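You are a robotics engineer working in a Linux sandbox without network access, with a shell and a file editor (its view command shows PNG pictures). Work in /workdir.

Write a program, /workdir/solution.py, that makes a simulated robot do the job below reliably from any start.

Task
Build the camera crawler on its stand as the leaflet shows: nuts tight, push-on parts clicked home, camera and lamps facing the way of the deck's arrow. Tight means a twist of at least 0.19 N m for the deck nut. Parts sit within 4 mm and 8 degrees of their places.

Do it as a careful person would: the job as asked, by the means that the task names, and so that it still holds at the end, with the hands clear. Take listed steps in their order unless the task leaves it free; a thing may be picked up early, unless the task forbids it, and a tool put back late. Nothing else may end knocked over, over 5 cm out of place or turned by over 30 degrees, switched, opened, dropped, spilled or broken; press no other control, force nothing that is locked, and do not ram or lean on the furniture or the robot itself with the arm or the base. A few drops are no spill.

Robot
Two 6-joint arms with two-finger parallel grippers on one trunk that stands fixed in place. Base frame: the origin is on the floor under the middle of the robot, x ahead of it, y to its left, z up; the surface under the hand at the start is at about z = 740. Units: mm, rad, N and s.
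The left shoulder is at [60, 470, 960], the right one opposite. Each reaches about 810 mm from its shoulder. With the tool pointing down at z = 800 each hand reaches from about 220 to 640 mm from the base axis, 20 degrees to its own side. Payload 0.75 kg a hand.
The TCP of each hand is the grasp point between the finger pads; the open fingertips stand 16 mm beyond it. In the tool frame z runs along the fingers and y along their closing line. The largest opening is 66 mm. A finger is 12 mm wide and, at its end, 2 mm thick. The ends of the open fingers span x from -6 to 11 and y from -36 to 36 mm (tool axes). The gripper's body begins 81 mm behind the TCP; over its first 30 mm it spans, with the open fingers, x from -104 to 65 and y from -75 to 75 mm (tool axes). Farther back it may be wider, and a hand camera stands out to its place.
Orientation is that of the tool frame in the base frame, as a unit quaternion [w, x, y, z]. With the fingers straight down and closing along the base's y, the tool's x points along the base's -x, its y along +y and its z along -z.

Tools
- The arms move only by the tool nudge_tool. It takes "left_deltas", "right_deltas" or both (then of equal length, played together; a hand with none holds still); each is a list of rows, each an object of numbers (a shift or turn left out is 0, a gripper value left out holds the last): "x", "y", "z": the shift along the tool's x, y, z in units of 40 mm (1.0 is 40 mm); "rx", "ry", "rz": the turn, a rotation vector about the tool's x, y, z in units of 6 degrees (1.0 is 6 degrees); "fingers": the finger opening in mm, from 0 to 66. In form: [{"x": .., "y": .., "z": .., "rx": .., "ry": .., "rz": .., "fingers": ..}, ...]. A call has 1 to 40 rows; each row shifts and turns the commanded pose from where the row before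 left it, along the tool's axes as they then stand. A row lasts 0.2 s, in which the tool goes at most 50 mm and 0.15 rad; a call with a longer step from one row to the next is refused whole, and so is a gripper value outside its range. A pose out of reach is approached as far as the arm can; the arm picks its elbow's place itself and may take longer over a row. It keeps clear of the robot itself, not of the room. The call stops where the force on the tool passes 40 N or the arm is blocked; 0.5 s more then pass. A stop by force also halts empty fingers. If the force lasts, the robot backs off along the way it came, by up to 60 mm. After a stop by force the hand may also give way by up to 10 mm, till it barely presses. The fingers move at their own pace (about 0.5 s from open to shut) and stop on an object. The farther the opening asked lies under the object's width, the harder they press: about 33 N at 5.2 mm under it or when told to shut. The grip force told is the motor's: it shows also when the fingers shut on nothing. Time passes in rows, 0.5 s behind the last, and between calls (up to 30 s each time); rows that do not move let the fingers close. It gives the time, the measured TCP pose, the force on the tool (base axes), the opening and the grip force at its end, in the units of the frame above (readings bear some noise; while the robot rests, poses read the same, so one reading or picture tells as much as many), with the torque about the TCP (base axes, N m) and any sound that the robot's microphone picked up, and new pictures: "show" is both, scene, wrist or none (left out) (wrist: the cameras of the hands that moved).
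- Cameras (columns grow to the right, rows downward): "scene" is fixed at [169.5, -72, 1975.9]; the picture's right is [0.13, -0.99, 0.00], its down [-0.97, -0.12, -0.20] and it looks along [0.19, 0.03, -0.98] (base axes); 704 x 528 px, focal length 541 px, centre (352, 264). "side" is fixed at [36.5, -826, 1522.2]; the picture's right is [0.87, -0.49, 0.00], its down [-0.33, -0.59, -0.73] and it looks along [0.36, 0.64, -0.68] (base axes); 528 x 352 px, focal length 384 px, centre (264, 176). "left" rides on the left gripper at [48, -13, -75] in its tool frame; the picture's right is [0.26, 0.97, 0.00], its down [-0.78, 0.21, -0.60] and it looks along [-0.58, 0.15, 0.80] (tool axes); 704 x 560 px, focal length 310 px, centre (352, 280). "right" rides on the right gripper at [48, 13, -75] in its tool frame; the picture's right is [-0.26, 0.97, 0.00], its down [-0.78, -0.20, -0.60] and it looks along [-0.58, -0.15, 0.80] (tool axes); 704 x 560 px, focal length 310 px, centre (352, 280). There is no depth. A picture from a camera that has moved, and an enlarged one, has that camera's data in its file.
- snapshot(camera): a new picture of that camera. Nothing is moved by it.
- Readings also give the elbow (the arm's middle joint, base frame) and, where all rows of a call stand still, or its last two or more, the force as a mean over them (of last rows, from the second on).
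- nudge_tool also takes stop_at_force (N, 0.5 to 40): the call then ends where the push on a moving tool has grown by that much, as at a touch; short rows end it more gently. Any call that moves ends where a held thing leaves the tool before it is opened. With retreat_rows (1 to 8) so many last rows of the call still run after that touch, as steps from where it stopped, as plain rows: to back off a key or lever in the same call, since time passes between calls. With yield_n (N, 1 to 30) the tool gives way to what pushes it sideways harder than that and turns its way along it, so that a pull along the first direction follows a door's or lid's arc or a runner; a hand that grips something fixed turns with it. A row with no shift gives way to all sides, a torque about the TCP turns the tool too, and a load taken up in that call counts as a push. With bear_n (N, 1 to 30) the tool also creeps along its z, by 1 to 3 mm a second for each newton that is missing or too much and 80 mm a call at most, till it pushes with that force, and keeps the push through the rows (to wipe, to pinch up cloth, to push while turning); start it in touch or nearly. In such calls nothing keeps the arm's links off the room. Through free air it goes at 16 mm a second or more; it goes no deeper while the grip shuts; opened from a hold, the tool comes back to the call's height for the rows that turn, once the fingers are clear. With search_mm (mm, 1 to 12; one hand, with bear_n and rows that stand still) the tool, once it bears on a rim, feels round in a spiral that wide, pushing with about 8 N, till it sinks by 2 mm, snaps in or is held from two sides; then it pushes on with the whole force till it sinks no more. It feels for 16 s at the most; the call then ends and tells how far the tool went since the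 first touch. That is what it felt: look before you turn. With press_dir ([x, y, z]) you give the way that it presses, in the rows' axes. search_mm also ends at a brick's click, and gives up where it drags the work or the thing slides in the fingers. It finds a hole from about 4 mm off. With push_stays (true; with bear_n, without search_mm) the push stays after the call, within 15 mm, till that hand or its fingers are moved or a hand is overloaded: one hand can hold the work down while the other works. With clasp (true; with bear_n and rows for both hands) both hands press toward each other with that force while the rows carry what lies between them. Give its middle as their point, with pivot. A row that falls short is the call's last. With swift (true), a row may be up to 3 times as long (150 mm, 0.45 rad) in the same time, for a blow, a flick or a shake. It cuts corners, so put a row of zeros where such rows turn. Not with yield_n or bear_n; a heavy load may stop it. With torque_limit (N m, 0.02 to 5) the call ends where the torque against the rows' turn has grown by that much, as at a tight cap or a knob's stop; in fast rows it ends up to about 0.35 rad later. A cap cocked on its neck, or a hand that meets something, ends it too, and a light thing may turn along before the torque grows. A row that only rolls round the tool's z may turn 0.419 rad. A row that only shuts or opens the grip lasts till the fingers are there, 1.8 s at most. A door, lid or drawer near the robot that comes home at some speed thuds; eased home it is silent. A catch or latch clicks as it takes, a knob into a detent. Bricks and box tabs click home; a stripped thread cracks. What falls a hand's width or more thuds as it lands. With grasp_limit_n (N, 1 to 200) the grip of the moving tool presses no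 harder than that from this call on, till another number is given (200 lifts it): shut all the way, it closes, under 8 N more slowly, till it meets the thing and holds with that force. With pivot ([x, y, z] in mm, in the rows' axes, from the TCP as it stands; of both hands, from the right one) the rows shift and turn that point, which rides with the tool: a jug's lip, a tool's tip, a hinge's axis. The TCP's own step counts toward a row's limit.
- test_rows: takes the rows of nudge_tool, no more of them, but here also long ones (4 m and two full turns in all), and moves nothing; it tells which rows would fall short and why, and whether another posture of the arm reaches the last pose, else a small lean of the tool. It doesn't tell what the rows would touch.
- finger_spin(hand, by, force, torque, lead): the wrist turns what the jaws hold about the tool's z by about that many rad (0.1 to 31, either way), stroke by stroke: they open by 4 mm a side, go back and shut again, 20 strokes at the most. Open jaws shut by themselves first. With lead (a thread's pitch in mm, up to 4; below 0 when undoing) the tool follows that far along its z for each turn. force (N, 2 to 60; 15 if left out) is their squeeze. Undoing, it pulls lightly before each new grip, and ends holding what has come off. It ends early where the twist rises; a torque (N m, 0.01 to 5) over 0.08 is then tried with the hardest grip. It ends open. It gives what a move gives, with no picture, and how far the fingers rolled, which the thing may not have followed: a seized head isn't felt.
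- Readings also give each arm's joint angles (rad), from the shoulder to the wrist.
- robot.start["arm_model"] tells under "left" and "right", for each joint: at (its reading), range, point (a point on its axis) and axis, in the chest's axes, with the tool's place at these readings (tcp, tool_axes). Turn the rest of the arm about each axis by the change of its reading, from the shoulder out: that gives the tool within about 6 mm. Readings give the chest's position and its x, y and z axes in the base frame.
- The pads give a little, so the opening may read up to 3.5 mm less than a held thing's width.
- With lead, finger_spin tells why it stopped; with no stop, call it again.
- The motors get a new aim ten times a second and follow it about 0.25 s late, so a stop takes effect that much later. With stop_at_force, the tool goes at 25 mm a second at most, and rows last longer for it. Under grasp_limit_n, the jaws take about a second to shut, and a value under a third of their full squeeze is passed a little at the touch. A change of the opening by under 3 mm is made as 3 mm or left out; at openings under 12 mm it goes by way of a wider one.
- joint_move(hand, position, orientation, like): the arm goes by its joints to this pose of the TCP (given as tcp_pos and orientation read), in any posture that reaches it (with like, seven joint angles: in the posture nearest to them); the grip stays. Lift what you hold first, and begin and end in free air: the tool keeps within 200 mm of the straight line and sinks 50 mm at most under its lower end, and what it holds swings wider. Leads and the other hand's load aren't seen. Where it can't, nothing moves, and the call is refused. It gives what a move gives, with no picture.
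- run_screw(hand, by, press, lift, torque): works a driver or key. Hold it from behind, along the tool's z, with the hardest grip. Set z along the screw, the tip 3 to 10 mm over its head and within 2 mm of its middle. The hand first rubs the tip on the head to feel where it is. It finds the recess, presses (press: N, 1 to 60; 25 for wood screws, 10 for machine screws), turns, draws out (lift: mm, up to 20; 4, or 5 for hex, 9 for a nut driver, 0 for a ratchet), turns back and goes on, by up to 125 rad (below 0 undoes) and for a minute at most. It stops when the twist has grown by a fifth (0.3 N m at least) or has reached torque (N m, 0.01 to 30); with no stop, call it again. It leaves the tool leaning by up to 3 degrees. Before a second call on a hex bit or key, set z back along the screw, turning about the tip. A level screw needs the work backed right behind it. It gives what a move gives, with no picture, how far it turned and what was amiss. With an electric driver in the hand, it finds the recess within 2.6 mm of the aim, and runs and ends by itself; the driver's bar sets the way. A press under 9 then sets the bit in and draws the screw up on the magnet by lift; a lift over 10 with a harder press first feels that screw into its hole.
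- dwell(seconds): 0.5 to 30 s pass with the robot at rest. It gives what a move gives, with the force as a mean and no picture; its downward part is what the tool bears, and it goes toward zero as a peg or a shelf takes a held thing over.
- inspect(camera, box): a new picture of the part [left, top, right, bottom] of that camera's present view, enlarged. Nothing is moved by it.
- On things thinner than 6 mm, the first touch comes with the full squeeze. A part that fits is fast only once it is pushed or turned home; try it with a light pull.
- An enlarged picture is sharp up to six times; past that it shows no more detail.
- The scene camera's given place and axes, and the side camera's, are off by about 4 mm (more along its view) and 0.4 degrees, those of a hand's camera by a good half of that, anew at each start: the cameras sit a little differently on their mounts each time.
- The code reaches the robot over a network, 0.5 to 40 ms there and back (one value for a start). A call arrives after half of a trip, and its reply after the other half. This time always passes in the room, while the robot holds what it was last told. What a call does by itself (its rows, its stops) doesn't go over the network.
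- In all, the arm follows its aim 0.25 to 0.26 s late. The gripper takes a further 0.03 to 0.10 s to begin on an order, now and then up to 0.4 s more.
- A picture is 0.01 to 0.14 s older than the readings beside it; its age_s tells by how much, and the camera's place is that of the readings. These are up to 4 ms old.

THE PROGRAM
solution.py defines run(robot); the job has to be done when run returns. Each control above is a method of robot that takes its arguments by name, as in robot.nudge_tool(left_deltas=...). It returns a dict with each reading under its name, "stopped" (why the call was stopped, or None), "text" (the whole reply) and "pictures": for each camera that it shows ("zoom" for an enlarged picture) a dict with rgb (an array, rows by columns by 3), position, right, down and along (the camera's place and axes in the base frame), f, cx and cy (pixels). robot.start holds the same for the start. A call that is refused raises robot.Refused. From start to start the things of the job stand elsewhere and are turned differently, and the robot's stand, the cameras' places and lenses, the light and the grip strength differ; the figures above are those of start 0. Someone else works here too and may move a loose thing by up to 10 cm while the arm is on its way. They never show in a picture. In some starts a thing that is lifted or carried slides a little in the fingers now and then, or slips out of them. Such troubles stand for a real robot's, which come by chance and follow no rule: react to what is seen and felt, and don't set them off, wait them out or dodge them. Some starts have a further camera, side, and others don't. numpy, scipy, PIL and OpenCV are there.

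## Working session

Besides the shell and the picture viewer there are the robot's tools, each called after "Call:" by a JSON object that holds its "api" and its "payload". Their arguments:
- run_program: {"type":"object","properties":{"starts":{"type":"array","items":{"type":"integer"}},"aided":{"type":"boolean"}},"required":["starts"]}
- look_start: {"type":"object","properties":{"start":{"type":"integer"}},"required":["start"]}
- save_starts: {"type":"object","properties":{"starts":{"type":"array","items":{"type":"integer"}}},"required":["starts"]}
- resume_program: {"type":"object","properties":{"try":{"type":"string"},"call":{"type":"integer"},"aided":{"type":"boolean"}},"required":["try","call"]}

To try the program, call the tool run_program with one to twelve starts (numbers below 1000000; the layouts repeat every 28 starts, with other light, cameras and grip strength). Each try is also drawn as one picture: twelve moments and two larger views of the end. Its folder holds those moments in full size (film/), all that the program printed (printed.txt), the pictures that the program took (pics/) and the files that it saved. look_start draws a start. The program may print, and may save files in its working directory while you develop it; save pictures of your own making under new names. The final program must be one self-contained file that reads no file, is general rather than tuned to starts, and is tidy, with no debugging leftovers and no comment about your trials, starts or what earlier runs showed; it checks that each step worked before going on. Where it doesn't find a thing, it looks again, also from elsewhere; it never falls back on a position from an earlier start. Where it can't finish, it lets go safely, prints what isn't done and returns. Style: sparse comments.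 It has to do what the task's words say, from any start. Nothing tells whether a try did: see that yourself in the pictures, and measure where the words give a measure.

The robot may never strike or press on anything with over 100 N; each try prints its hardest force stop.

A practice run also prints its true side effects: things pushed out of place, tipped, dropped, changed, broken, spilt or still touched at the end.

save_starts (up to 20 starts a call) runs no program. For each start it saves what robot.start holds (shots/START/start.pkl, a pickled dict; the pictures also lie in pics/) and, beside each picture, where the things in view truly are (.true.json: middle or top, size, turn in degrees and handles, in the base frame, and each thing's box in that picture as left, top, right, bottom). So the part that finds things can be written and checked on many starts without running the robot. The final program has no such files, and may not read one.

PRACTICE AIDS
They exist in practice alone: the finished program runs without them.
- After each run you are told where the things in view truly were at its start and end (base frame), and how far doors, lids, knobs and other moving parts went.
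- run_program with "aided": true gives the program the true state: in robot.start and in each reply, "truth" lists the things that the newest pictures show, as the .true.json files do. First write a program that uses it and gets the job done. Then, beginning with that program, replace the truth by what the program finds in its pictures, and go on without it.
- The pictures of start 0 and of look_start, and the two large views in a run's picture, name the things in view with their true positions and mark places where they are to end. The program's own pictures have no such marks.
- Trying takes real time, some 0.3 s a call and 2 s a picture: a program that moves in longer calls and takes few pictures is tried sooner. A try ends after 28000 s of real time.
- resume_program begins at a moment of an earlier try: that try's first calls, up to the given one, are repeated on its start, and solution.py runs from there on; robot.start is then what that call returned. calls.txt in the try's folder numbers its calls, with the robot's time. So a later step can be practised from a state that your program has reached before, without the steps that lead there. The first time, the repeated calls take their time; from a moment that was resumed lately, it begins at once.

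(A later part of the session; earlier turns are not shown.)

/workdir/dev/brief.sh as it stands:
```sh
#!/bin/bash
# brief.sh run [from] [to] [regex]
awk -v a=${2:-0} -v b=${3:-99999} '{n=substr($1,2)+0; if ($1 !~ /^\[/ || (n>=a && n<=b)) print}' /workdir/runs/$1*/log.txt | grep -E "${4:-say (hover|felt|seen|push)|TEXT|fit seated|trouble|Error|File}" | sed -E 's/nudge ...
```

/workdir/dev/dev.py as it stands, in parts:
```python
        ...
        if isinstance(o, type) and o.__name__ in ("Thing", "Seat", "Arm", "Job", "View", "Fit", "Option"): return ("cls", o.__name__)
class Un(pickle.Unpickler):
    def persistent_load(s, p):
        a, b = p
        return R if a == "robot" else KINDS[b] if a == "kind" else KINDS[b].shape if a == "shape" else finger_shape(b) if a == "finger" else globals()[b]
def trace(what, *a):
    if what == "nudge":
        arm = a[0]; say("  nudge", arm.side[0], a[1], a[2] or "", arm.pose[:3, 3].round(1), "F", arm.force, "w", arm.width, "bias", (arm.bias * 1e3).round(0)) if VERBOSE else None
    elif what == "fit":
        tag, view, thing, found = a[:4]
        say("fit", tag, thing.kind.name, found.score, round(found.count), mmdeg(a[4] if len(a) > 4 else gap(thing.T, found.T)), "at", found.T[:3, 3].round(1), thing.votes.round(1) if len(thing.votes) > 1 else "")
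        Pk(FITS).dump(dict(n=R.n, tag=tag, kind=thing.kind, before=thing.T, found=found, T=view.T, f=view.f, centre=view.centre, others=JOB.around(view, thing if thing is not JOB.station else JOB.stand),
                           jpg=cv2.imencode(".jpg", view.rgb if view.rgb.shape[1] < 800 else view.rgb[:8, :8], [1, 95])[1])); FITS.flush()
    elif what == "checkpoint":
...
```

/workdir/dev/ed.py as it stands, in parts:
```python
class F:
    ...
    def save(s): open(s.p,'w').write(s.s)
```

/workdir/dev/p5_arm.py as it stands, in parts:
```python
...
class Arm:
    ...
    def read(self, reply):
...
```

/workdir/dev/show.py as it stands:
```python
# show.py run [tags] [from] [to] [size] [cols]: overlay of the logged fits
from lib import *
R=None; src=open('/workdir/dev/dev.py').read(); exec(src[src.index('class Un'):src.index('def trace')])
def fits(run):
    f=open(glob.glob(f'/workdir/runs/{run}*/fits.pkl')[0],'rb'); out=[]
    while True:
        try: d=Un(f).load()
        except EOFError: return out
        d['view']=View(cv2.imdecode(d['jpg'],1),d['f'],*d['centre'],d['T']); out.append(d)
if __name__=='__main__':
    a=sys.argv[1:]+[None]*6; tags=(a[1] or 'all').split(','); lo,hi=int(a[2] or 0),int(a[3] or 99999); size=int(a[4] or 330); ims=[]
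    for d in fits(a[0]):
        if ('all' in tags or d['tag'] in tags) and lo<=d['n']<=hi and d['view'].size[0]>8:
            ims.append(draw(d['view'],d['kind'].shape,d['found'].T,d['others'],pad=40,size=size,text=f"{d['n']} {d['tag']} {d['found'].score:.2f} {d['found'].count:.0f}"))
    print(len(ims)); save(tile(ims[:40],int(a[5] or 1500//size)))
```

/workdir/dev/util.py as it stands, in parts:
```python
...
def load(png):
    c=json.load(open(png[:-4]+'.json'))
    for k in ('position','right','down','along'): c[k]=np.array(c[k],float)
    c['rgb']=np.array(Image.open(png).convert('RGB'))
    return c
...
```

View /workdir/pics/m.png

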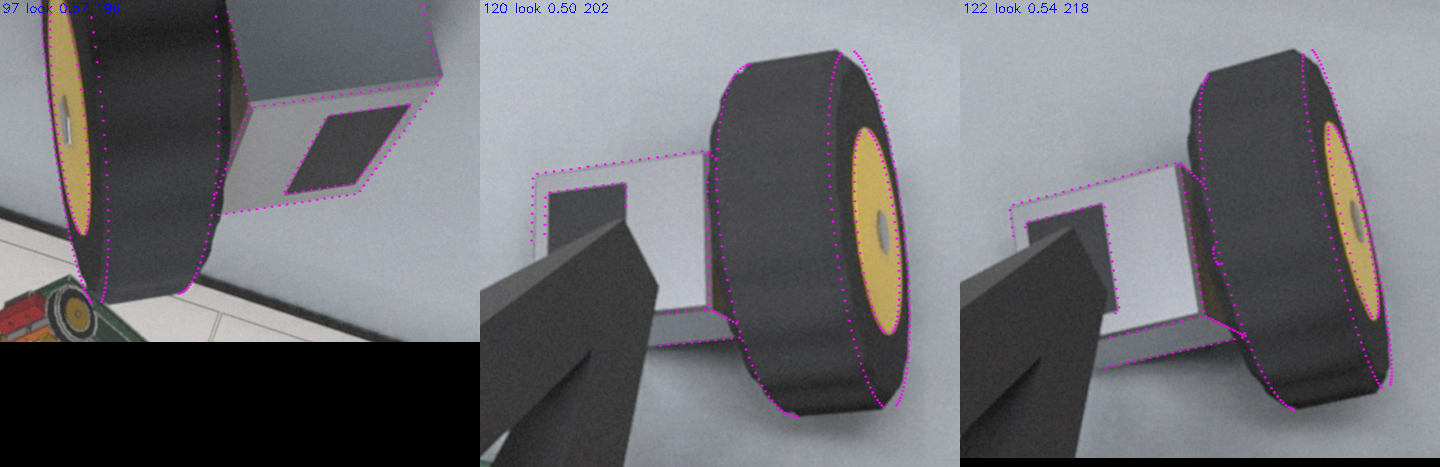

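```bash
cd /workdir/dev; ./brief.sh 035_start1013 119 140 "." 250 | grep -v "fit stays" | cut -c1-260 | head -30; sed -n 95,135p ../runs/035_start1013/calls.txt | cut -c1-150; ls ../runs/035_start1013/film
```

```text
[120] fit look wheel unit 0.50 202 [-3.9 0.2 -0.2 0.2 -0.2 6.8]
[122] fit look wheel unit 0.54 218 [ 0.3 -0.4 0.4 0.2 -0.1 0.1]
[129] TROUBLE the fingers met something @ ['advance', 'place_stand', 'lay_out', 'put_aside', 'take', 'pinch']
[131] TROUBLE a pose is out of reach @ ['empty_hands', 'withdraw', 'line', 'solve']
[133] TROUBLE a pose is out of reach @ ['empty_hands', 'withdraw', 'line', 'solve']
[135] TROUBLE a pose is out of reach @ ['empty_hands', 'withdraw', 'line', 'solve']
[137] TROUBLE a pose is out of reach @ ['empty_hands', 'withdraw', 'line', 'solve']
[139] TROUBLE a pose is out of reach @ ['empty_hands', 'withdraw', 'line', 'solve']
 File "solution.py", line 2614, in run
 (EXPERIMENT or Job.build)(JOB)
 ~~~~~~~~~~~~~~~~~~~~~~~~~^^^^^
 File "solution.py", line 2527, in build
 self.empty_hands()
 ~~~~~~~~~~~~~~~~^^
 File "solution.py", line 2504, in empty_hands
 self.withdraw(arm)
 ~~~~~~~~~~~~~^^^^^
 File "solution.py", line 2207, in withdraw
 arm.line(frame(height * way_up(tool)) @ tool)
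 ~~~~~~~~^^^^^^^^^^^^^^^^^^^^^^^^^^^^^^^^^^^^^
 File "solution.py", line 919, in line
 self.follow([self.solve(moved(start, step * (i + 1) / n)) for i in range(n)], **options)
 ~~~~~~~~~~^^^^^^^^^^^^^^^^^^^^^^^^^^^^^^^^^^
 File "solution.py", line 831, in solve
 raise Trouble("a pose is out of reach")
<run_path>.Trouble: a pose is out of reach
95 261.0 s nudge_tool
96 266.6 s nudge_tool
97 266.6 s inspect
98 268.3 s nudge_tool
99 269.6 s nudge_tool
100 271.0 s nudge_tool
101 272.3 s nudge_tool
102 273.6 s nudge_tool
103 274.6 s nudge_tool
104 275.8 s nudge_tool
105 277.2 s nudge_tool
106 278.7 s nudge_tool
107 280.0 s nudge_tool
108 284.5 s nudge_tool
109 284.5 s snapshot
110 284.5 s inspect
111 284.6 s inspect
112 284.6 s inspect
113 284.6 s inspect
114 284.7 s inspect
115 284.7 s inspect
116 284.8 s inspect
117 284.8 s inspect
118 284.8 s inspect
119 304.4 s nudge_tool
120 304.5 s inspect
121 306.9 s nudge_tool
122 306.9 s inspect
123 308.6 s nudge_tool
124 310.1 s nudge_tool
125 311.7 s nudge_tool
126 313.2 s nudge_tool
127 314.7 s nudge_tool
128 316.3 s nudge_tool
129 317.6 s nudge_tool
130 319.0 s nudge_tool
131 320.3 s nudge_tool
132 321.6 s nudge_tool
133 322.9 s nudge_tool
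134 323.9 s nudge_tool
135 325.2 s nudge_tool
00_0s.png
01_7s.png
02_48s.png
03_70s.png
04_98s.png
05_126s.png
06_150s.png
07_211s.png
08_239s.png
09_267s.png
10_304s.png
11_333s.png
```

```bash
cd /workdir/dev; cat lib.py | head -40; cat > t30.py <<'E'
from lib import *
R=None; src=open('/workdir/dev/dev.py').read(); exec(src[src.index('class Un'):src.index('def trace')])
np.set_printoptions(precision=2, suppress=True, linewidth=200)
def ck(run,n): return Un(open(glob.glob(f'/workdir/runs/{run}*/ck{n}.pkl')[0],'rb')).load()
E
python3 - <<'E'
from PIL import Image
import glob
ims=[Image.open(f'/workdir/runs/035_start1013/film/{n}.png') for n in ('09_267s','11_333s')]
print(ims[0].size)
w,h=ims[0].size
m=Image.new('RGB',(2*w,h)); m.paste(ims[0],(0,0)); m.paste(ims[1],(w,0)); m.save('/workdir/pics/m.png')
E
```

```text
from util import *
import time,pickle,sys
def trace(*a): pass
def use(*ps):
    for p in ps: f=glob.glob(f'/workdir/dev/p{p}_*.py')[0]; exec(compile(open(f).read(),f,'exec'),globals())
use(*sorted(os.path.basename(f)[1] for f in glob.glob('/workdir/dev/p[1-9]_*.py')))
NAME={'work stand':STAND,'crawler chassis':CHASSIS,'crawler deck':DECK,'drive wheel unit':WHEEL,'battery pack':BATTERY,'crawler bumper':BUMPER,'radio receiver':RECEIVER,'mast camera':CAMERA,'deck nut':NUT,'roll bar':BAR}
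def scene(s):
    d=sorted(glob.glob(f'/workdir/runs/*_start{s}/truth.json'))[0][:-11]; w=load(d+'/pics/002_scene.png'); g=white_balance(View.of(w))
    tiles=[View.of(load(f)) for f in sorted(glob.glob(d+'/pics/*zoom.png'))]
    return mosaic(View.of(w,g),[t for t in tiles if abs(t.f/tiles[0].f-1)<.01]),json.load(open(d+'/truth.json'))
def pic(v): return dict(rgb=v.rgb,f=v.f,cx=v.centre[0],cy=v.centre[1],position=v.T[:3,3],right=v.T[:3,0],down=v.T[:3,1],along=v.T[:3,2])
def draw(view,shape,T,others=(),pad=14,size=300,text=None):
    line=outline(view,shape,T,others,3000); uv=view.pixels(apply(T,line.points))
    if not len(uv): return np.zeros((10,10,3),np.uint8)
    lo=np.maximum(uv.min(0)-pad,0).astype(int); hi=np.minimum(uv.max(0)+pad,view.size).astype(int); k=size/max(hi-lo)
    im=cv2.resize(view.rgb[lo[1]:hi[1],lo[0]:hi[0]],None,fx=k,fy=k,interpolation=cv2.INTER_CUBIC)
    im=(255*(np.arange(256)/255)**0.8).astype(np.uint8)[im]
    for p in (uv-lo)*k-0.5: cv2.circle(im,tuple((p*16).astype(int)),10,(255,0,255),-1,cv2.LINE_AA,4)
    if text: cv2.putText(im,text,(2,12),0,.42,(0,0,255),1)
    return im
class A:
    def __init__(s,side): s.side=side; s.offsets=np.zeros(6)
def found(s):
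    th=[Thing(KINDS[k],T) for k,T in pickle.load(open(f'/tmp/found{s}.pkl','rb'))]
    d=sorted(glob.glob(f'/workdir/runs/*_start{s}/truth.json'))[0][:-11]; eye=np.array(json.load(open(d+'/pics/002_scene.json'))['position'])
    ter=Terrain([t for t in th if t.kind in FIXTURES])
    for t in th:
        if t.kind not in FIXTURES:
            T=settled(t.kind,t.T,ter,eye); t.flat=T is not None
            if t.flat: t.T=T
    return th
(640, 400)
```

View /workdir/pics/m.png

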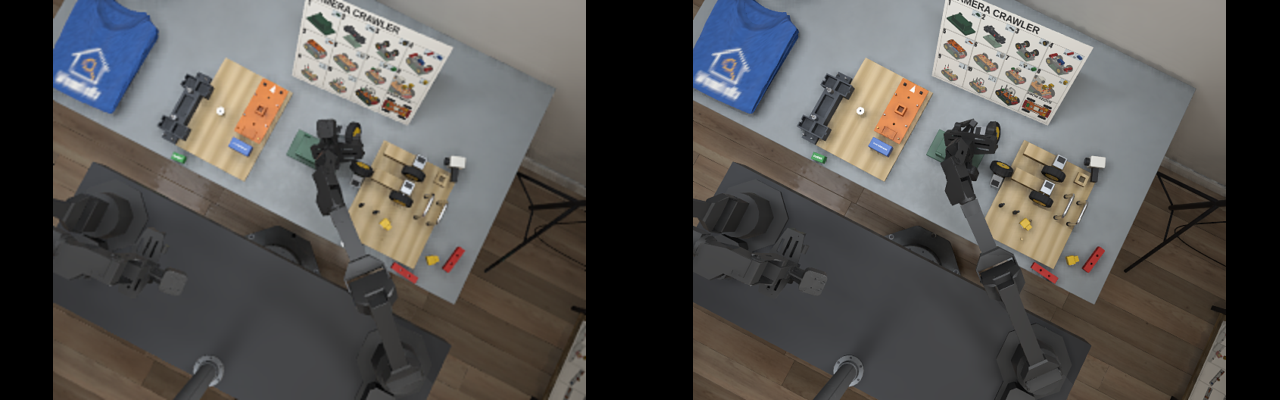

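```bash
cd /workdir/dev; cat p3_kin.py; ./brief.sh 035_start1028 660 1260 "." 170 | grep -v -E "fit stays|RELERR|roll |CHECKP|truth|fit base|^ " | cut -c1-170 | head -150
```

```text
# ---------------------------------------------------------------- kinematics

SIDES = {"left": 1, "right": -1}
UPPER, ELBOW_BEND, FOREARM, HAND = 305.85, 0.19595, 300.0, 199.7
LOWEST = np.array([-3.05, -1.81, 0.035, -3.05, -1.83, -3.05])
HIGHEST = np.array([3.05, 1.22, 3.1, 3.05, 2.19, 3.05])


def shoulder(side):
    return np.array([60.0, 470.0 * SIDES[side], 960.0])


def chain(side, q):
    """The tool's pose and each joint's point and axis; all joints count as the right arm's do."""
    R1 = rot(EZ * q[0])
    elbow = shoulder(side) + R1 @ rot(EY * (q[1] + ELBOW_BEND))[:, 2] * UPPER
    R3 = R1 @ rot(EY * (q[1] + q[2]))
    wrist = elbow + R3[:, 2] * FOREARM
    R5 = R3 @ rot(EZ * q[3]) @ rot(EY * q[4])
    points = np.array([shoulder(side), shoulder(side), elbow, wrist, wrist, wrist])
    axes = np.array([EZ, R1[:, 1], R1[:, 1], R3[:, 2], R5[:, 1], R5[:, 2]])
    return frame(wrist + R5[:, 2] * HAND, R5 @ rot(EZ * q[5])), points, axes


def forward(side, q):
    return chain(side, q)[0]


def jacobian(side, q):
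    T, points, axes = chain(side, q)
    return np.c_[np.cross(axes, T[:3, 3] - points), axes].T


def inverse(side, T):
    """Joint angles, elbow up and wrist bent down, for one pose or a stack of them; nan out of reach."""
    w = T[..., :3, 3] - HAND * T[..., :3, 2] - shoulder(side)
    flat, d = np.hypot(w[..., 0], w[..., 1]), np.linalg.norm(w, axis=-1)
    c = (d ** 2 - UPPER ** 2 - FOREARM ** 2) / (2 * UPPER * FOREARM)
    bend = np.arccos(np.where(np.abs(c) < 1, c, np.nan))
    q0 = np.arctan2(w[..., 1], w[..., 0])
    q1 = np.arctan2(flat, w[..., 2]) - np.arctan2(FOREARM * np.sin(bend), UPPER + FOREARM * np.cos(bend)) - ELBOW_BEND
    q2 = bend + ELBOW_BEND
    s0, c0, s, c = np.sin(q0), np.cos(q0), np.sin(q1 + q2), np.cos(q1 + q2)
    back = np.stack([np.stack(r, -1) for r in ((c0 * c, s0 * c, -s), (-s0, c0, 0 * s), (c0 * s, s0 * s, c))], -2)
    W = back @ T[..., :3, :3]
    return np.stack([q0, q1, q2, np.arctan2(W[..., 1, 2], W[..., 0, 2]), np.arccos(np.clip(W[..., 2, 2], -1, 1)),
                     np.arctan2(W[..., 2, 1], -W[..., 2, 0])], -1)


def row_between(A, B):
    step = inv(A) @ B
    return dict(zip(("x", "y", "z", "rx", "ry", "rz"), map(float, np.r_[step[:3, 3] / 40, rotvec(step) / (6 * DEG)])))
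[662] hover deck [-3.3 0.8 18.9 0.2 0.9 0.2]
[663] down 14 deck [-2.1 -0.4 17.8 -0.5 0.1 -0.2]
[664] TEXT : [-2.1, 1.2, -0.4]
[664] felt deck [-3. -1.2 17.1 -1.8 -1.1 -1.3]
[665] fit held deck 0.63 238 [ 0.2 -0. -0.5 0.1 1.3 -0. ]
[665] seen deck [-3.3 -1.2 17.5 -1.6 0.2 -1.3]
[670] fit held deck 0.63 240 [-0.2 0.1 0.1 -0.2 -1. -0.1]
[675] hover deck [ 0.6 2.2 18. 0.6 0.2 0. ]
[676] down 13 deck [ 0.9 1.8 17.7 -0. -0. 0.4]
[677] TEXT : [0.0, -0.9, -1.0]
[677] felt deck [ 2.2 -1.2 17. -1.9 -1.4 1.4]
[678] fit held deck 0.62 240 [ 0.2 0.1 -0.5 -0.2 1.6 0.3]
[678] seen deck [ 1.8 -1.1 17.4 -1.3 0.1 1.2]
[683] fit held deck 0.63 240 [-0.1 -0. 0.1 0.1 -0.5 -0.1]
[688] hover deck [-1.4 -1. 19.1 0.2 -0.2 0.1]
[689] down 14 deck [-0.4 -3.3 17.2 -0.4 -0.3 -0. ]
[690] TEXT : [-1.5, -0.5, -0.3]
[690] felt deck [-0.2 -6. 17.2 -1.6 -1.8 -1.3]
[691] fit held deck 0.49 232 [ 1.1 -0.1 -1. 0.1 1.7 0. ]
[691] seen deck [-1.6 -5.7 17.7 -1.4 -0.1 -1.4]
[692] TROUBLE the deck does not go on @ ['advance', 'fit_next', 'insert']
[694] fit held deck 0.64 237 [-1.1 0. 0.5 0. -0.4 -0.1]
[696] fit held deck 0.57 237 [-0.1 0. 0.1 -0.1 0. -0. ]
[705] anchor [ 25.7 -30.7 79.8 -8.4 -7.3 -1.9] [ 9. -122. -106. -132. -18. 101.]
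[713] fit crawler chassis 0.43 828 [-5.9 -3.3 0.1 0. -0. -1.8]
[713] survey [('leaf', [810.0, 35.0, 871.0]), ('part', [499.0, -296.0, 755.0]), ('boar', [493.0, 320.0, 749.0]), ('deck', [551.0, 248.0, 769.0]), ('rece', [326.0, 290.0, 
[715] fit look deck 0.62 311 [ 0.4 2.4 -0.5 0.1 -0. -0. ]
[724] pinch 29.90 30.60 [-0.8 -0.3 1.3 -0.2 -0.2 -0.2]
[727] fit held deck 0.58 297 [ 0.4 -0.2 0.4 0.4 0.2 -0. ]
[729] fit held deck 0.63 296 [ 0.1 -0. -0.1 -0. -0.1 0. ]
[734] fit held deck 0.60 295 [ 0. 0. -0. -0. -0. -0.]
[737] hover deck [ 0. 0.2 22.5 -0. 0.2 -0.1]
[738] down 14 deck [ 1.5 -1. 17.4 -0.4 -0.2 0.1]
[739] TEXT : [-4.0, 3.9, -17.4] | : SANK
[739] felt deck [-2.2 1.9 0.2 -1.4 -0.7 0. ]
[740] fit held deck 0.62 293 [-0. -0.3 -0.5 1.2 0.2 0. ]
[740] seen deck [-2.5 2.1 0.7 -0.9 0.3 -0.3]
[745] anchor [ 0.9 -1.1 -0.5 -0.3 -0.1 -0.1] [ 0. -20. -11. -2. -4. 2.]
[748] fit seated deck 0.60 662 [-0.8 0.1 -0.1 0.1 -0.1 0.7]
[752] fit look deck nut 0.83 80 [ 0.2 -0.8 -0.5 -0.1 0.1 0.1]
[759] pinch 23.70 24.60 [ 0.8 0.3 0.2 0.1 -0.1 0.1]
[762] fit held deck nut 0.76 67 [ 0.3 0.1 -0. -0.3 0.1 0.2]
[764] fit held deck nut 0.43 67 [ 0. 0. -0.2 0. -0.2 -0.3]
[765] fit held deck nut 0.43 67 [ 0.1 0.2 -0.2 -0.4 -0.2 -0.7]
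[771] fit held deck nut 0.44 64 [ 0.2 -0.4 0.1 1. 0.9 0.3]
[775] hover deck nut [-0.2 0. 18. -0.2 -0.5 -0. ]
[776] down 10 deck nut [-0.4 -1.6 13.4 -0.1 -0.2 -0.1]
[777] TEXT : [-1.9, -3.2, -9.0] | : SANK
[777] felt deck nut [ 1.6 -0.6 3.5 1.8 -1.6 -0.3]
[778] fit held deck nut 0.61 62 [-0.5 0.1 -1.2 -0.5 1. 0.5]
[778] seen deck nut [ 1.8 -0.2 4.8 1.4 -0.5 -0.7]
[783] anchor [ 0.2 0.1 0.9 0. -0.1 0. ] [ -2. -33. -9. 1. -3. 0.]
[786] fit seated deck nut 0.60 82 [ 1. -0.2 5.1 0.4 0.6 -0. ]
[875] TEXT nudge_tool : the torque grew by the amount asked CMD=MEAS
[877] TEXT nudge_tool : the torque grew by the amount asked CMD=MEAS
[885] anchor [ 1.2 2.4 -1. 0.6 -0.5 -0. ] [ -4. -36. 7. 3. -21. 5.]
[888] fit look deck nut 0.71 77 [-0.6 0.9 0. 0. -0.1 0. ]
[896] pinch 23.90 24.60 [ 1.3 0.3 -1.8 0.1 -0.3 -0.2]
[899] fit held deck nut 0.80 58 [ 2.2 0.1 -1.4 0. 0.5 -0.6]
[901] fit held deck nut 0.55 52 [ -4.3 -0.3 -0.9 0.8 -10.5 -0.4]
[902] fit held deck nut 0.57 54 [ -6.8 1.2 -1.7 -4.5 -16.8 2.6]
[904] TROUBLE a pose is out of reach @ ['advance', 'fit_next', 'insert', 'reach', 'line', 'solve']
[906] fit held deck nut 0.65 54 [ 1.8 -0.9 1.4 0.1 6. 3.9]
[908] fit held deck nut 0.76 55 [ 0.3 -0.4 0.6 0.7 1.2 1. ]
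[922] survey [('leaf', [810.0, 35.0, 871.0]), ('part', [499.0, -296.0, 755.0]), ('boar', [493.0, 320.0, 749.0]), ('rece', [326.0, 290.0, 758.0]), ('lamp', [324.0, -473.0,
[924] fit look deck nut 0.80 75 [-4.2 -2. -0. -0.1 -0. -0. ]
[930] pinch 23.90 24.60 [-0.6 -0.7 0.7 -0. 0.2 0.1]
[933] fit held deck nut 0.76 62 [ 0.3 0.2 0.1 -0.3 0.3 -0.7]
[935] fit held deck nut 0.51 52 [-3.8 -0.8 -0.2 2. -8.6 0.7]
[936] fit held deck nut 0.56 48 [ -9.9 -2.8 -6. 9. -28.7 -2. ]
[938] TROUBLE a pose is out of reach @ ['advance', 'fit_next', 'insert', 'reach', 'line', 'solve']
[940] fit held deck nut 0.41 60 [-0.5 0. 1.5 1. 1.5 -0.7]
[942] fit held deck nut 0.64 51 [-0.6 0.7 -0.3 -1.1 -1.5 -1.3]
[956] survey [('leaf', [810.0, 35.0, 871.0]), ('part', [499.0, -296.0, 755.0]), ('boar', [493.0, 320.0, 749.0]), ('rece', [326.0, 290.0, 758.0]), ('lamp', [324.0, -473.0,
[958] fit look deck nut 0.73 78 [-1.4 0.3 0. -0. 0. 0. ]
[965] pinch 22.10 24.60 [ 0.1 -0.6 -0.3 -0. -0. -0. ]
[968] fit held deck nut 0.65 63 [-0.8 -0. -1.1 0.1 -0. -0.1]
[970] fit held deck nut 0.41 63 [-0.1 -0.1 0.2 0.3 -0.1 0.2]
[971] fit held deck nut 0.40 63 [-0.3 -0.1 0.4 0.4 -0.3 0.5]
[976] fit held deck nut 0.46 60 [ 0. 0.2 -0. -0.4 0.1 -0.3]
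[981] hover deck nut [-0.5 -0.5 17.7 0. -0. -0.1]
[982] down 10 deck nut [-0.9 -0.5 12.8 0.3 -0.1 -0.1]
[983] TEXT : [0.2, -1.0, -6.4] | : SANK
[983] felt deck nut [ 1.3 0.9 5.6 0.7 -0.6 -0.1]
[984] fit held deck nut 0.63 64 [ 0.4 0.1 -0.2 -0.4 0.6 0.2]
[984] seen deck nut [ 0.9 0.7 5.8 0.6 0.1 -0.3]
[989] anchor [-0. -0.1 0.1 0. -0. 0. ] [ 2. -28. -9. 2. 0. -2.]
[992] fit seated deck nut 0.62 81 [ 0.9 0.4 5.5 -0.3 0.3 0. ]
[1073] TEXT nudge_tool : the torque grew by the amount asked CMD=MEAS
[1086] anchor [-0.7 0.1 0. -0.1 0.2 0. ] [ -1. -28. -5. 7. -2. -4.]
[1090] fit look receiver 0.81 118 [ 0.5 -0.4 4.3 1. 1.1 -0.1]
[1097] pinch 38.70 40 [ 0.1 -0.9 0.1 -0.2 -0.1 -0. ]
[1100] fit held receiver 0.63 99 [-0.4 -0.1 -0.3 -0.1 0.1 0.1]
[1102] fit held receiver 0.48 98 [ 0.1 -0.1 -0. -0.2 0. -0.1]
[1108] fit held receiver 0.54 98 [ 0.1 -0. -0.2 -0.1 0.1 0. ]
[1113] hover receiver [-0.2 0.8 9.7 0.1 0.5 -0.2]
[1114] down 2 receiver [-0.2 -0.1 4.2 -0.1 -0.2 0.2]
[1115] down -1 receiver [-0.1 -0.5 2.4 -0.3 -0.1 0.1]
[1116] TEXT : [0.2, -0.4, -1.2] | heard: snap | : SANK
[1116] felt receiver [ 0.2 -1. 1.3 -0.5 0.2 -0.6]
[1117] fit held receiver 0.50 78 [ 0.3 -0.1 -0.4 -0.2 0.6 -0. ]
[1117] seen receiver [-0.1 -1. 1.7 -0.1 0.7 -0.6]
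[1122] anchor [-1. 1.1 -0.8 0.4 0.3 0. ] [ -1. -35. -9. 3. 2. 0.]
[1125] fit look mast camera 0.76 175 [ 1.4 -3.2 -0. 0.1 -0.2 -0.2]
[1131] TROUBLE the fingers met something @ ['advance', 'fit_next', 'take', 'pinch']
[1143] survey [('leaf', [810.0, 35.0, 871.0]), ('part', [499.0, -296.0, 755.0]), ('boar', [493.0, 320.0, 749.0]), ('lamp', [324.0, -473.0, 755.0]), ('lamp', [316.0, -164.
[1145] fit look mast camera 0.76 152 [ 1.4 1. -0.2 0.1 0.1 0.3]
[1155] pinch 59.00 60 [ 0.5 0.5 -0. 0. 0.1 0. ]
[1158] fit held mast camera 0.73 86 [-1.3 -0.1 -1.1 0. -0.3 -0.1]
[1160] fit held mast camera 0.79 85 [ 0.3 -0. 0. 0.1 0.1 0. ]
[1166] fit held mast camera 0.76 85 [ 0.2 -0.2 0. 0.1 0.2 0.1]
[1168] hover mast camera [-0. 0.3 21.9 -0.3 0.3 -0.4]
[1169] down 14 mast camera [ 2.9 -1.6 18.2 -0.5 -0.1 0.3]
[1170] TEXT : [-5.1, 4.2, -17.1] | : SANK
[1170] felt mast camera [-0.9 -1.6 1.4 -2.7 -0.4 0.9]
[1171] fit held mast camera 0.77 85 [-2. 0.5 -2.4 -0.4 -2.9 -0.1]
[1171] seen mast camera [-0.7 1.5 1.6 0.2 -0.8 0.7]
[1172] push 5 6.35 [ 5.1 -2.8 10.4] 59.00
[1173] push 9 6.16 [ 4.6 -3.6 14.9] 59.00
[1174] TEXT nudge_tool heard: snap
[1174] push 13 5.05 [-1.4 -1.1 15.8] 59.00
[1180] anchor [-1.1 -0.1 1. -0.1 0.6 -0.2] [ -2. -24. -21. -9. 9. -9.]
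[1184] fit look lamp 0.61 86 [-1.7 -1.9 -4.7 -0.8 -0.9 1.3]
[1184] TROUBLE the lamp can't be got at @ ['advance', 'fit_next', 'take', 'approach']
[1196] survey [('leaf', [810.0, 35.0, 871.0]), ('part', [499.0, -296.0, 755.0]), ('boar', [493.0, 320.0, 749.0]), ('lamp', [322.0, -476.0, 750.0]), ('lamp', [316.0, -164.
[1196] TROUBLE the lamp can't be got at @ ['advance', 'fit_next', 'take', 'approach']
[1203] survey [('leaf', [810.0, 35.0, 871.0]), ('part', [499.0, -296.0, 755.0]), ('boar', [493.0, 320.0, 749.0]), ('lamp', [322.0, -476.0, 750.0]), ('lamp', [316.0, -164.
[1203] TROUBLE the lamp can't be got at @ ['advance', 'fit_next', 'take', 'approach']
[1210] survey [('leaf', [810.0, 35.0, 871.0]), ('part', [499.0, -296.0, 755.0]), ('boar', [493.0, 320.0, 749.0]), ('lamp', [322.0, -476.0, 750.0]), ('lamp', [316.0, -164.
[1213] fit seated bumper 0.60 149 [ 0.5 0. -0.9 -0.2 1. -0.4]
[1217] fit seated bumper 0.65 146 [-0.1 -0.2 -0.4 -1.2 0.4 0.9]
[1218] TROUBLE the lamp can't be got at @ ['advance', 'fit_next', 'take', 'approach']
[1230] survey [('leaf', [810.0, 35.0, 871.0]), ('part', [499.0, -296.0, 755.0]), ('boar', [493.0, 320.0, 749.0]), ('lamp', [322.0, -476.0, 750.0]), ('lamp', [316.0, -164.
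[1230] TROUBLE the lamp can't be got at @ ['advance', 'fit_next', 'take', 'approach']
[1237] survey [('leaf', [810.0, 35.0, 871.0]), ('part', [499.0, -296.0, 755.0]), ('boar', [493.0, 320.0, 749.0]), ('lamp', [322.0, -476.0, 750.0]), ('lamp', [316.0, -164.
[1237] TROUBLE the lamp can't be got at @ ['advance', 'fit_next', 'take', 'approach']
[1244] survey [('leaf', [810.0, 35.0, 871.0]), ('part', [499.0, -296.0, 755.0]), ('boar', [493.0, 320.0, 749.0]), ('lamp', [322.0, -476.0, 750.0]), ('lamp', [316.0, -164.
[1244] TROUBLE the lamp can't be got at @ ['advance', 'fit_next', 'take', 'approach']
[1251] survey [('leaf', [810.0, 35.0, 871.0]), ('part', [499.0, -296.0, 755.0]), ('boar', [493.0, 320.0, 749.0]), ('lamp', [322.0, -476.0, 750.0]), ('lamp', [316.0, -164.
[1254] fit seated bumper 0.63 138 [ 1.2 -0. -1.3 1.1 0.4 0.8]
[1258] fit seated bumper 0.63 145 [-0.3 0.1 -0.7 -1.2 0.4 0.8]
[1259] TROUBLE the lamp can't be got at @ ['advance', 'fit_next', 'take', 'approach']
<run_path>.Trouble: the lamp can't be got at
```

```bash
cd /workdir/dev; ./brief.sh 035_start1028 599 662 "." 170 | grep -v -E "fit stays|roll |CHECKP|truth|^ " | cut -c1-170 | head -60; python3 show.py 035_start1028 held,base 615 634 480 3
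```

```text
[602] fit look deck 0.60 376 [-0.3 -0. 0.7 -0.1 -0. -0. ]
[609] pinch 29.90 30.60 [ 0.6 -0.5 0.5 -0.1 0. 0. ]
[612] fit held deck 0.65 242 [ 0.9 -0.1 0.3 0.1 0. 0.1]
[614] fit held deck 0.58 242 [ 0. -0. -0. 0. -0. 0.]
[615] fit base chassis 0.00 0 [0. 0. 0. 0. 0. 0.]
[620] fit held deck 0.62 242 [ 0. -0. -0. -0.1 -0. -0. ]
[621] fit base chassis 0.00 0 [0. 0. 0. 0. 0. 0.]
[621] RELERR deck [6.8 4.8 0.9] tool [-5.8 6. 0.6] base [-10.8 -4.1 -0.6]
[623] hover deck [ 0.3 0.1 21.2 0.1 0.2 0.1]
[624] down 14 deck [ 1.9 -0.6 17.8 -0.5 -0.6 -0. ]
[625] TEXT : [-0.7, -0.2, -1.1]
[625] felt deck [ 2.6 -2.8 16.8 -2.1 -2. 1.2]
[626] fit held deck 0.53 239 [ 1.1 0.1 -0.8 -0.4 2. 0.3]
[626] seen deck [ 1.4 -2.5 17.3 -1.2 -0.1 1. ]
[631] fit held deck 0.63 241 [-0.8 0. 0.3 0. -0.2 -0.2]
[632] fit base chassis 0.00 0 [0. 0. 0. 0. 0. 0.]
[632] RELERR deck [6.8 4.7 0.4] tool [-5.7 5.8 1.4] base [-10.8 -4.1 -0.6]
[636] hover deck [-0.4 1.1 18. 0.7 -0.3 0.2]
[637] down 13 deck [ 0. -1.8 17.9 -0.3 -0.4 -0.3]
[638] TEXT : [-1.6, 0.5, -0.3]
[638] felt deck [-0.5 -3.7 17. -1.7 -1.4 -0.9]
[639] fit held deck 0.54 238 [ 1.1 -0.1 -0.9 0.3 1.5 0.1]
[639] seen deck [-1.8 -3.5 17.5 -1.7 0.1 -1.1]
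[644] fit held deck 0.65 240 [-1. 0. 0.4 0.1 -0.7 -0.1]
[645] fit base chassis 0.00 0 [0. 0. 0. 0. 0. 0.]
[645] RELERR deck [6.3 4.9 0.3] tool [-5.1 6. 1.4] base [-10.8 -4.1 -0.6]
[649] hover deck [ 2.1 -0.2 21.5 0.1 -0.8 0.1]
[650] down 14 deck [ 2.8 -0.1 17.6 -0.1 -0.3 0.2]
[651] TEXT : [-0.6, -1.8, -0.7]
[651] felt deck [ 2.6 -2. 16.9 -1.6 -1.4 0.5]
[652] fit held deck 0.54 237 [ 0.9 0. -0.8 -0.2 1.5 0.1]
[652] seen deck [ 1.5 -1.8 17.3 -1.1 0. 0.4]
[657] fit held deck 0.63 239 [-0.8 0. 0.3 0. -0.5 -0.1]
[658] fit base chassis 0.00 0 [0. 0. 0. 0. 0. 0.]
[658] RELERR deck [6.3 4.7 0. ] tool [-5.1 5.7 1.7] base [-10.8 -4.1 -0.6]
[662] hover deck [-3.3 0.8 18.9 0.2 0.9 0.2]
<run_path>.Trouble: the lamp can't be got at
6
```

View /workdir/pics/m.png

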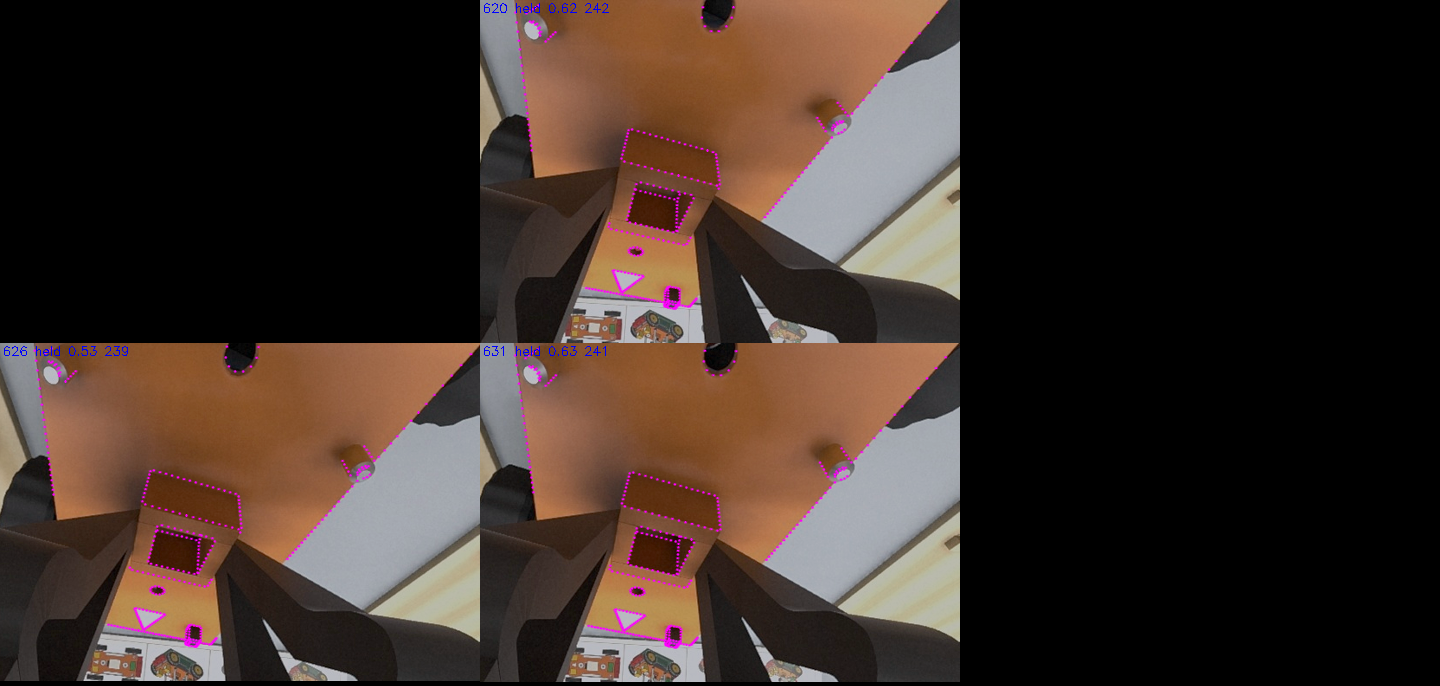

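```bash
cd /workdir/dev; python3 show.py 035_start1028 held 896 976 370 4
```

```text
14
```

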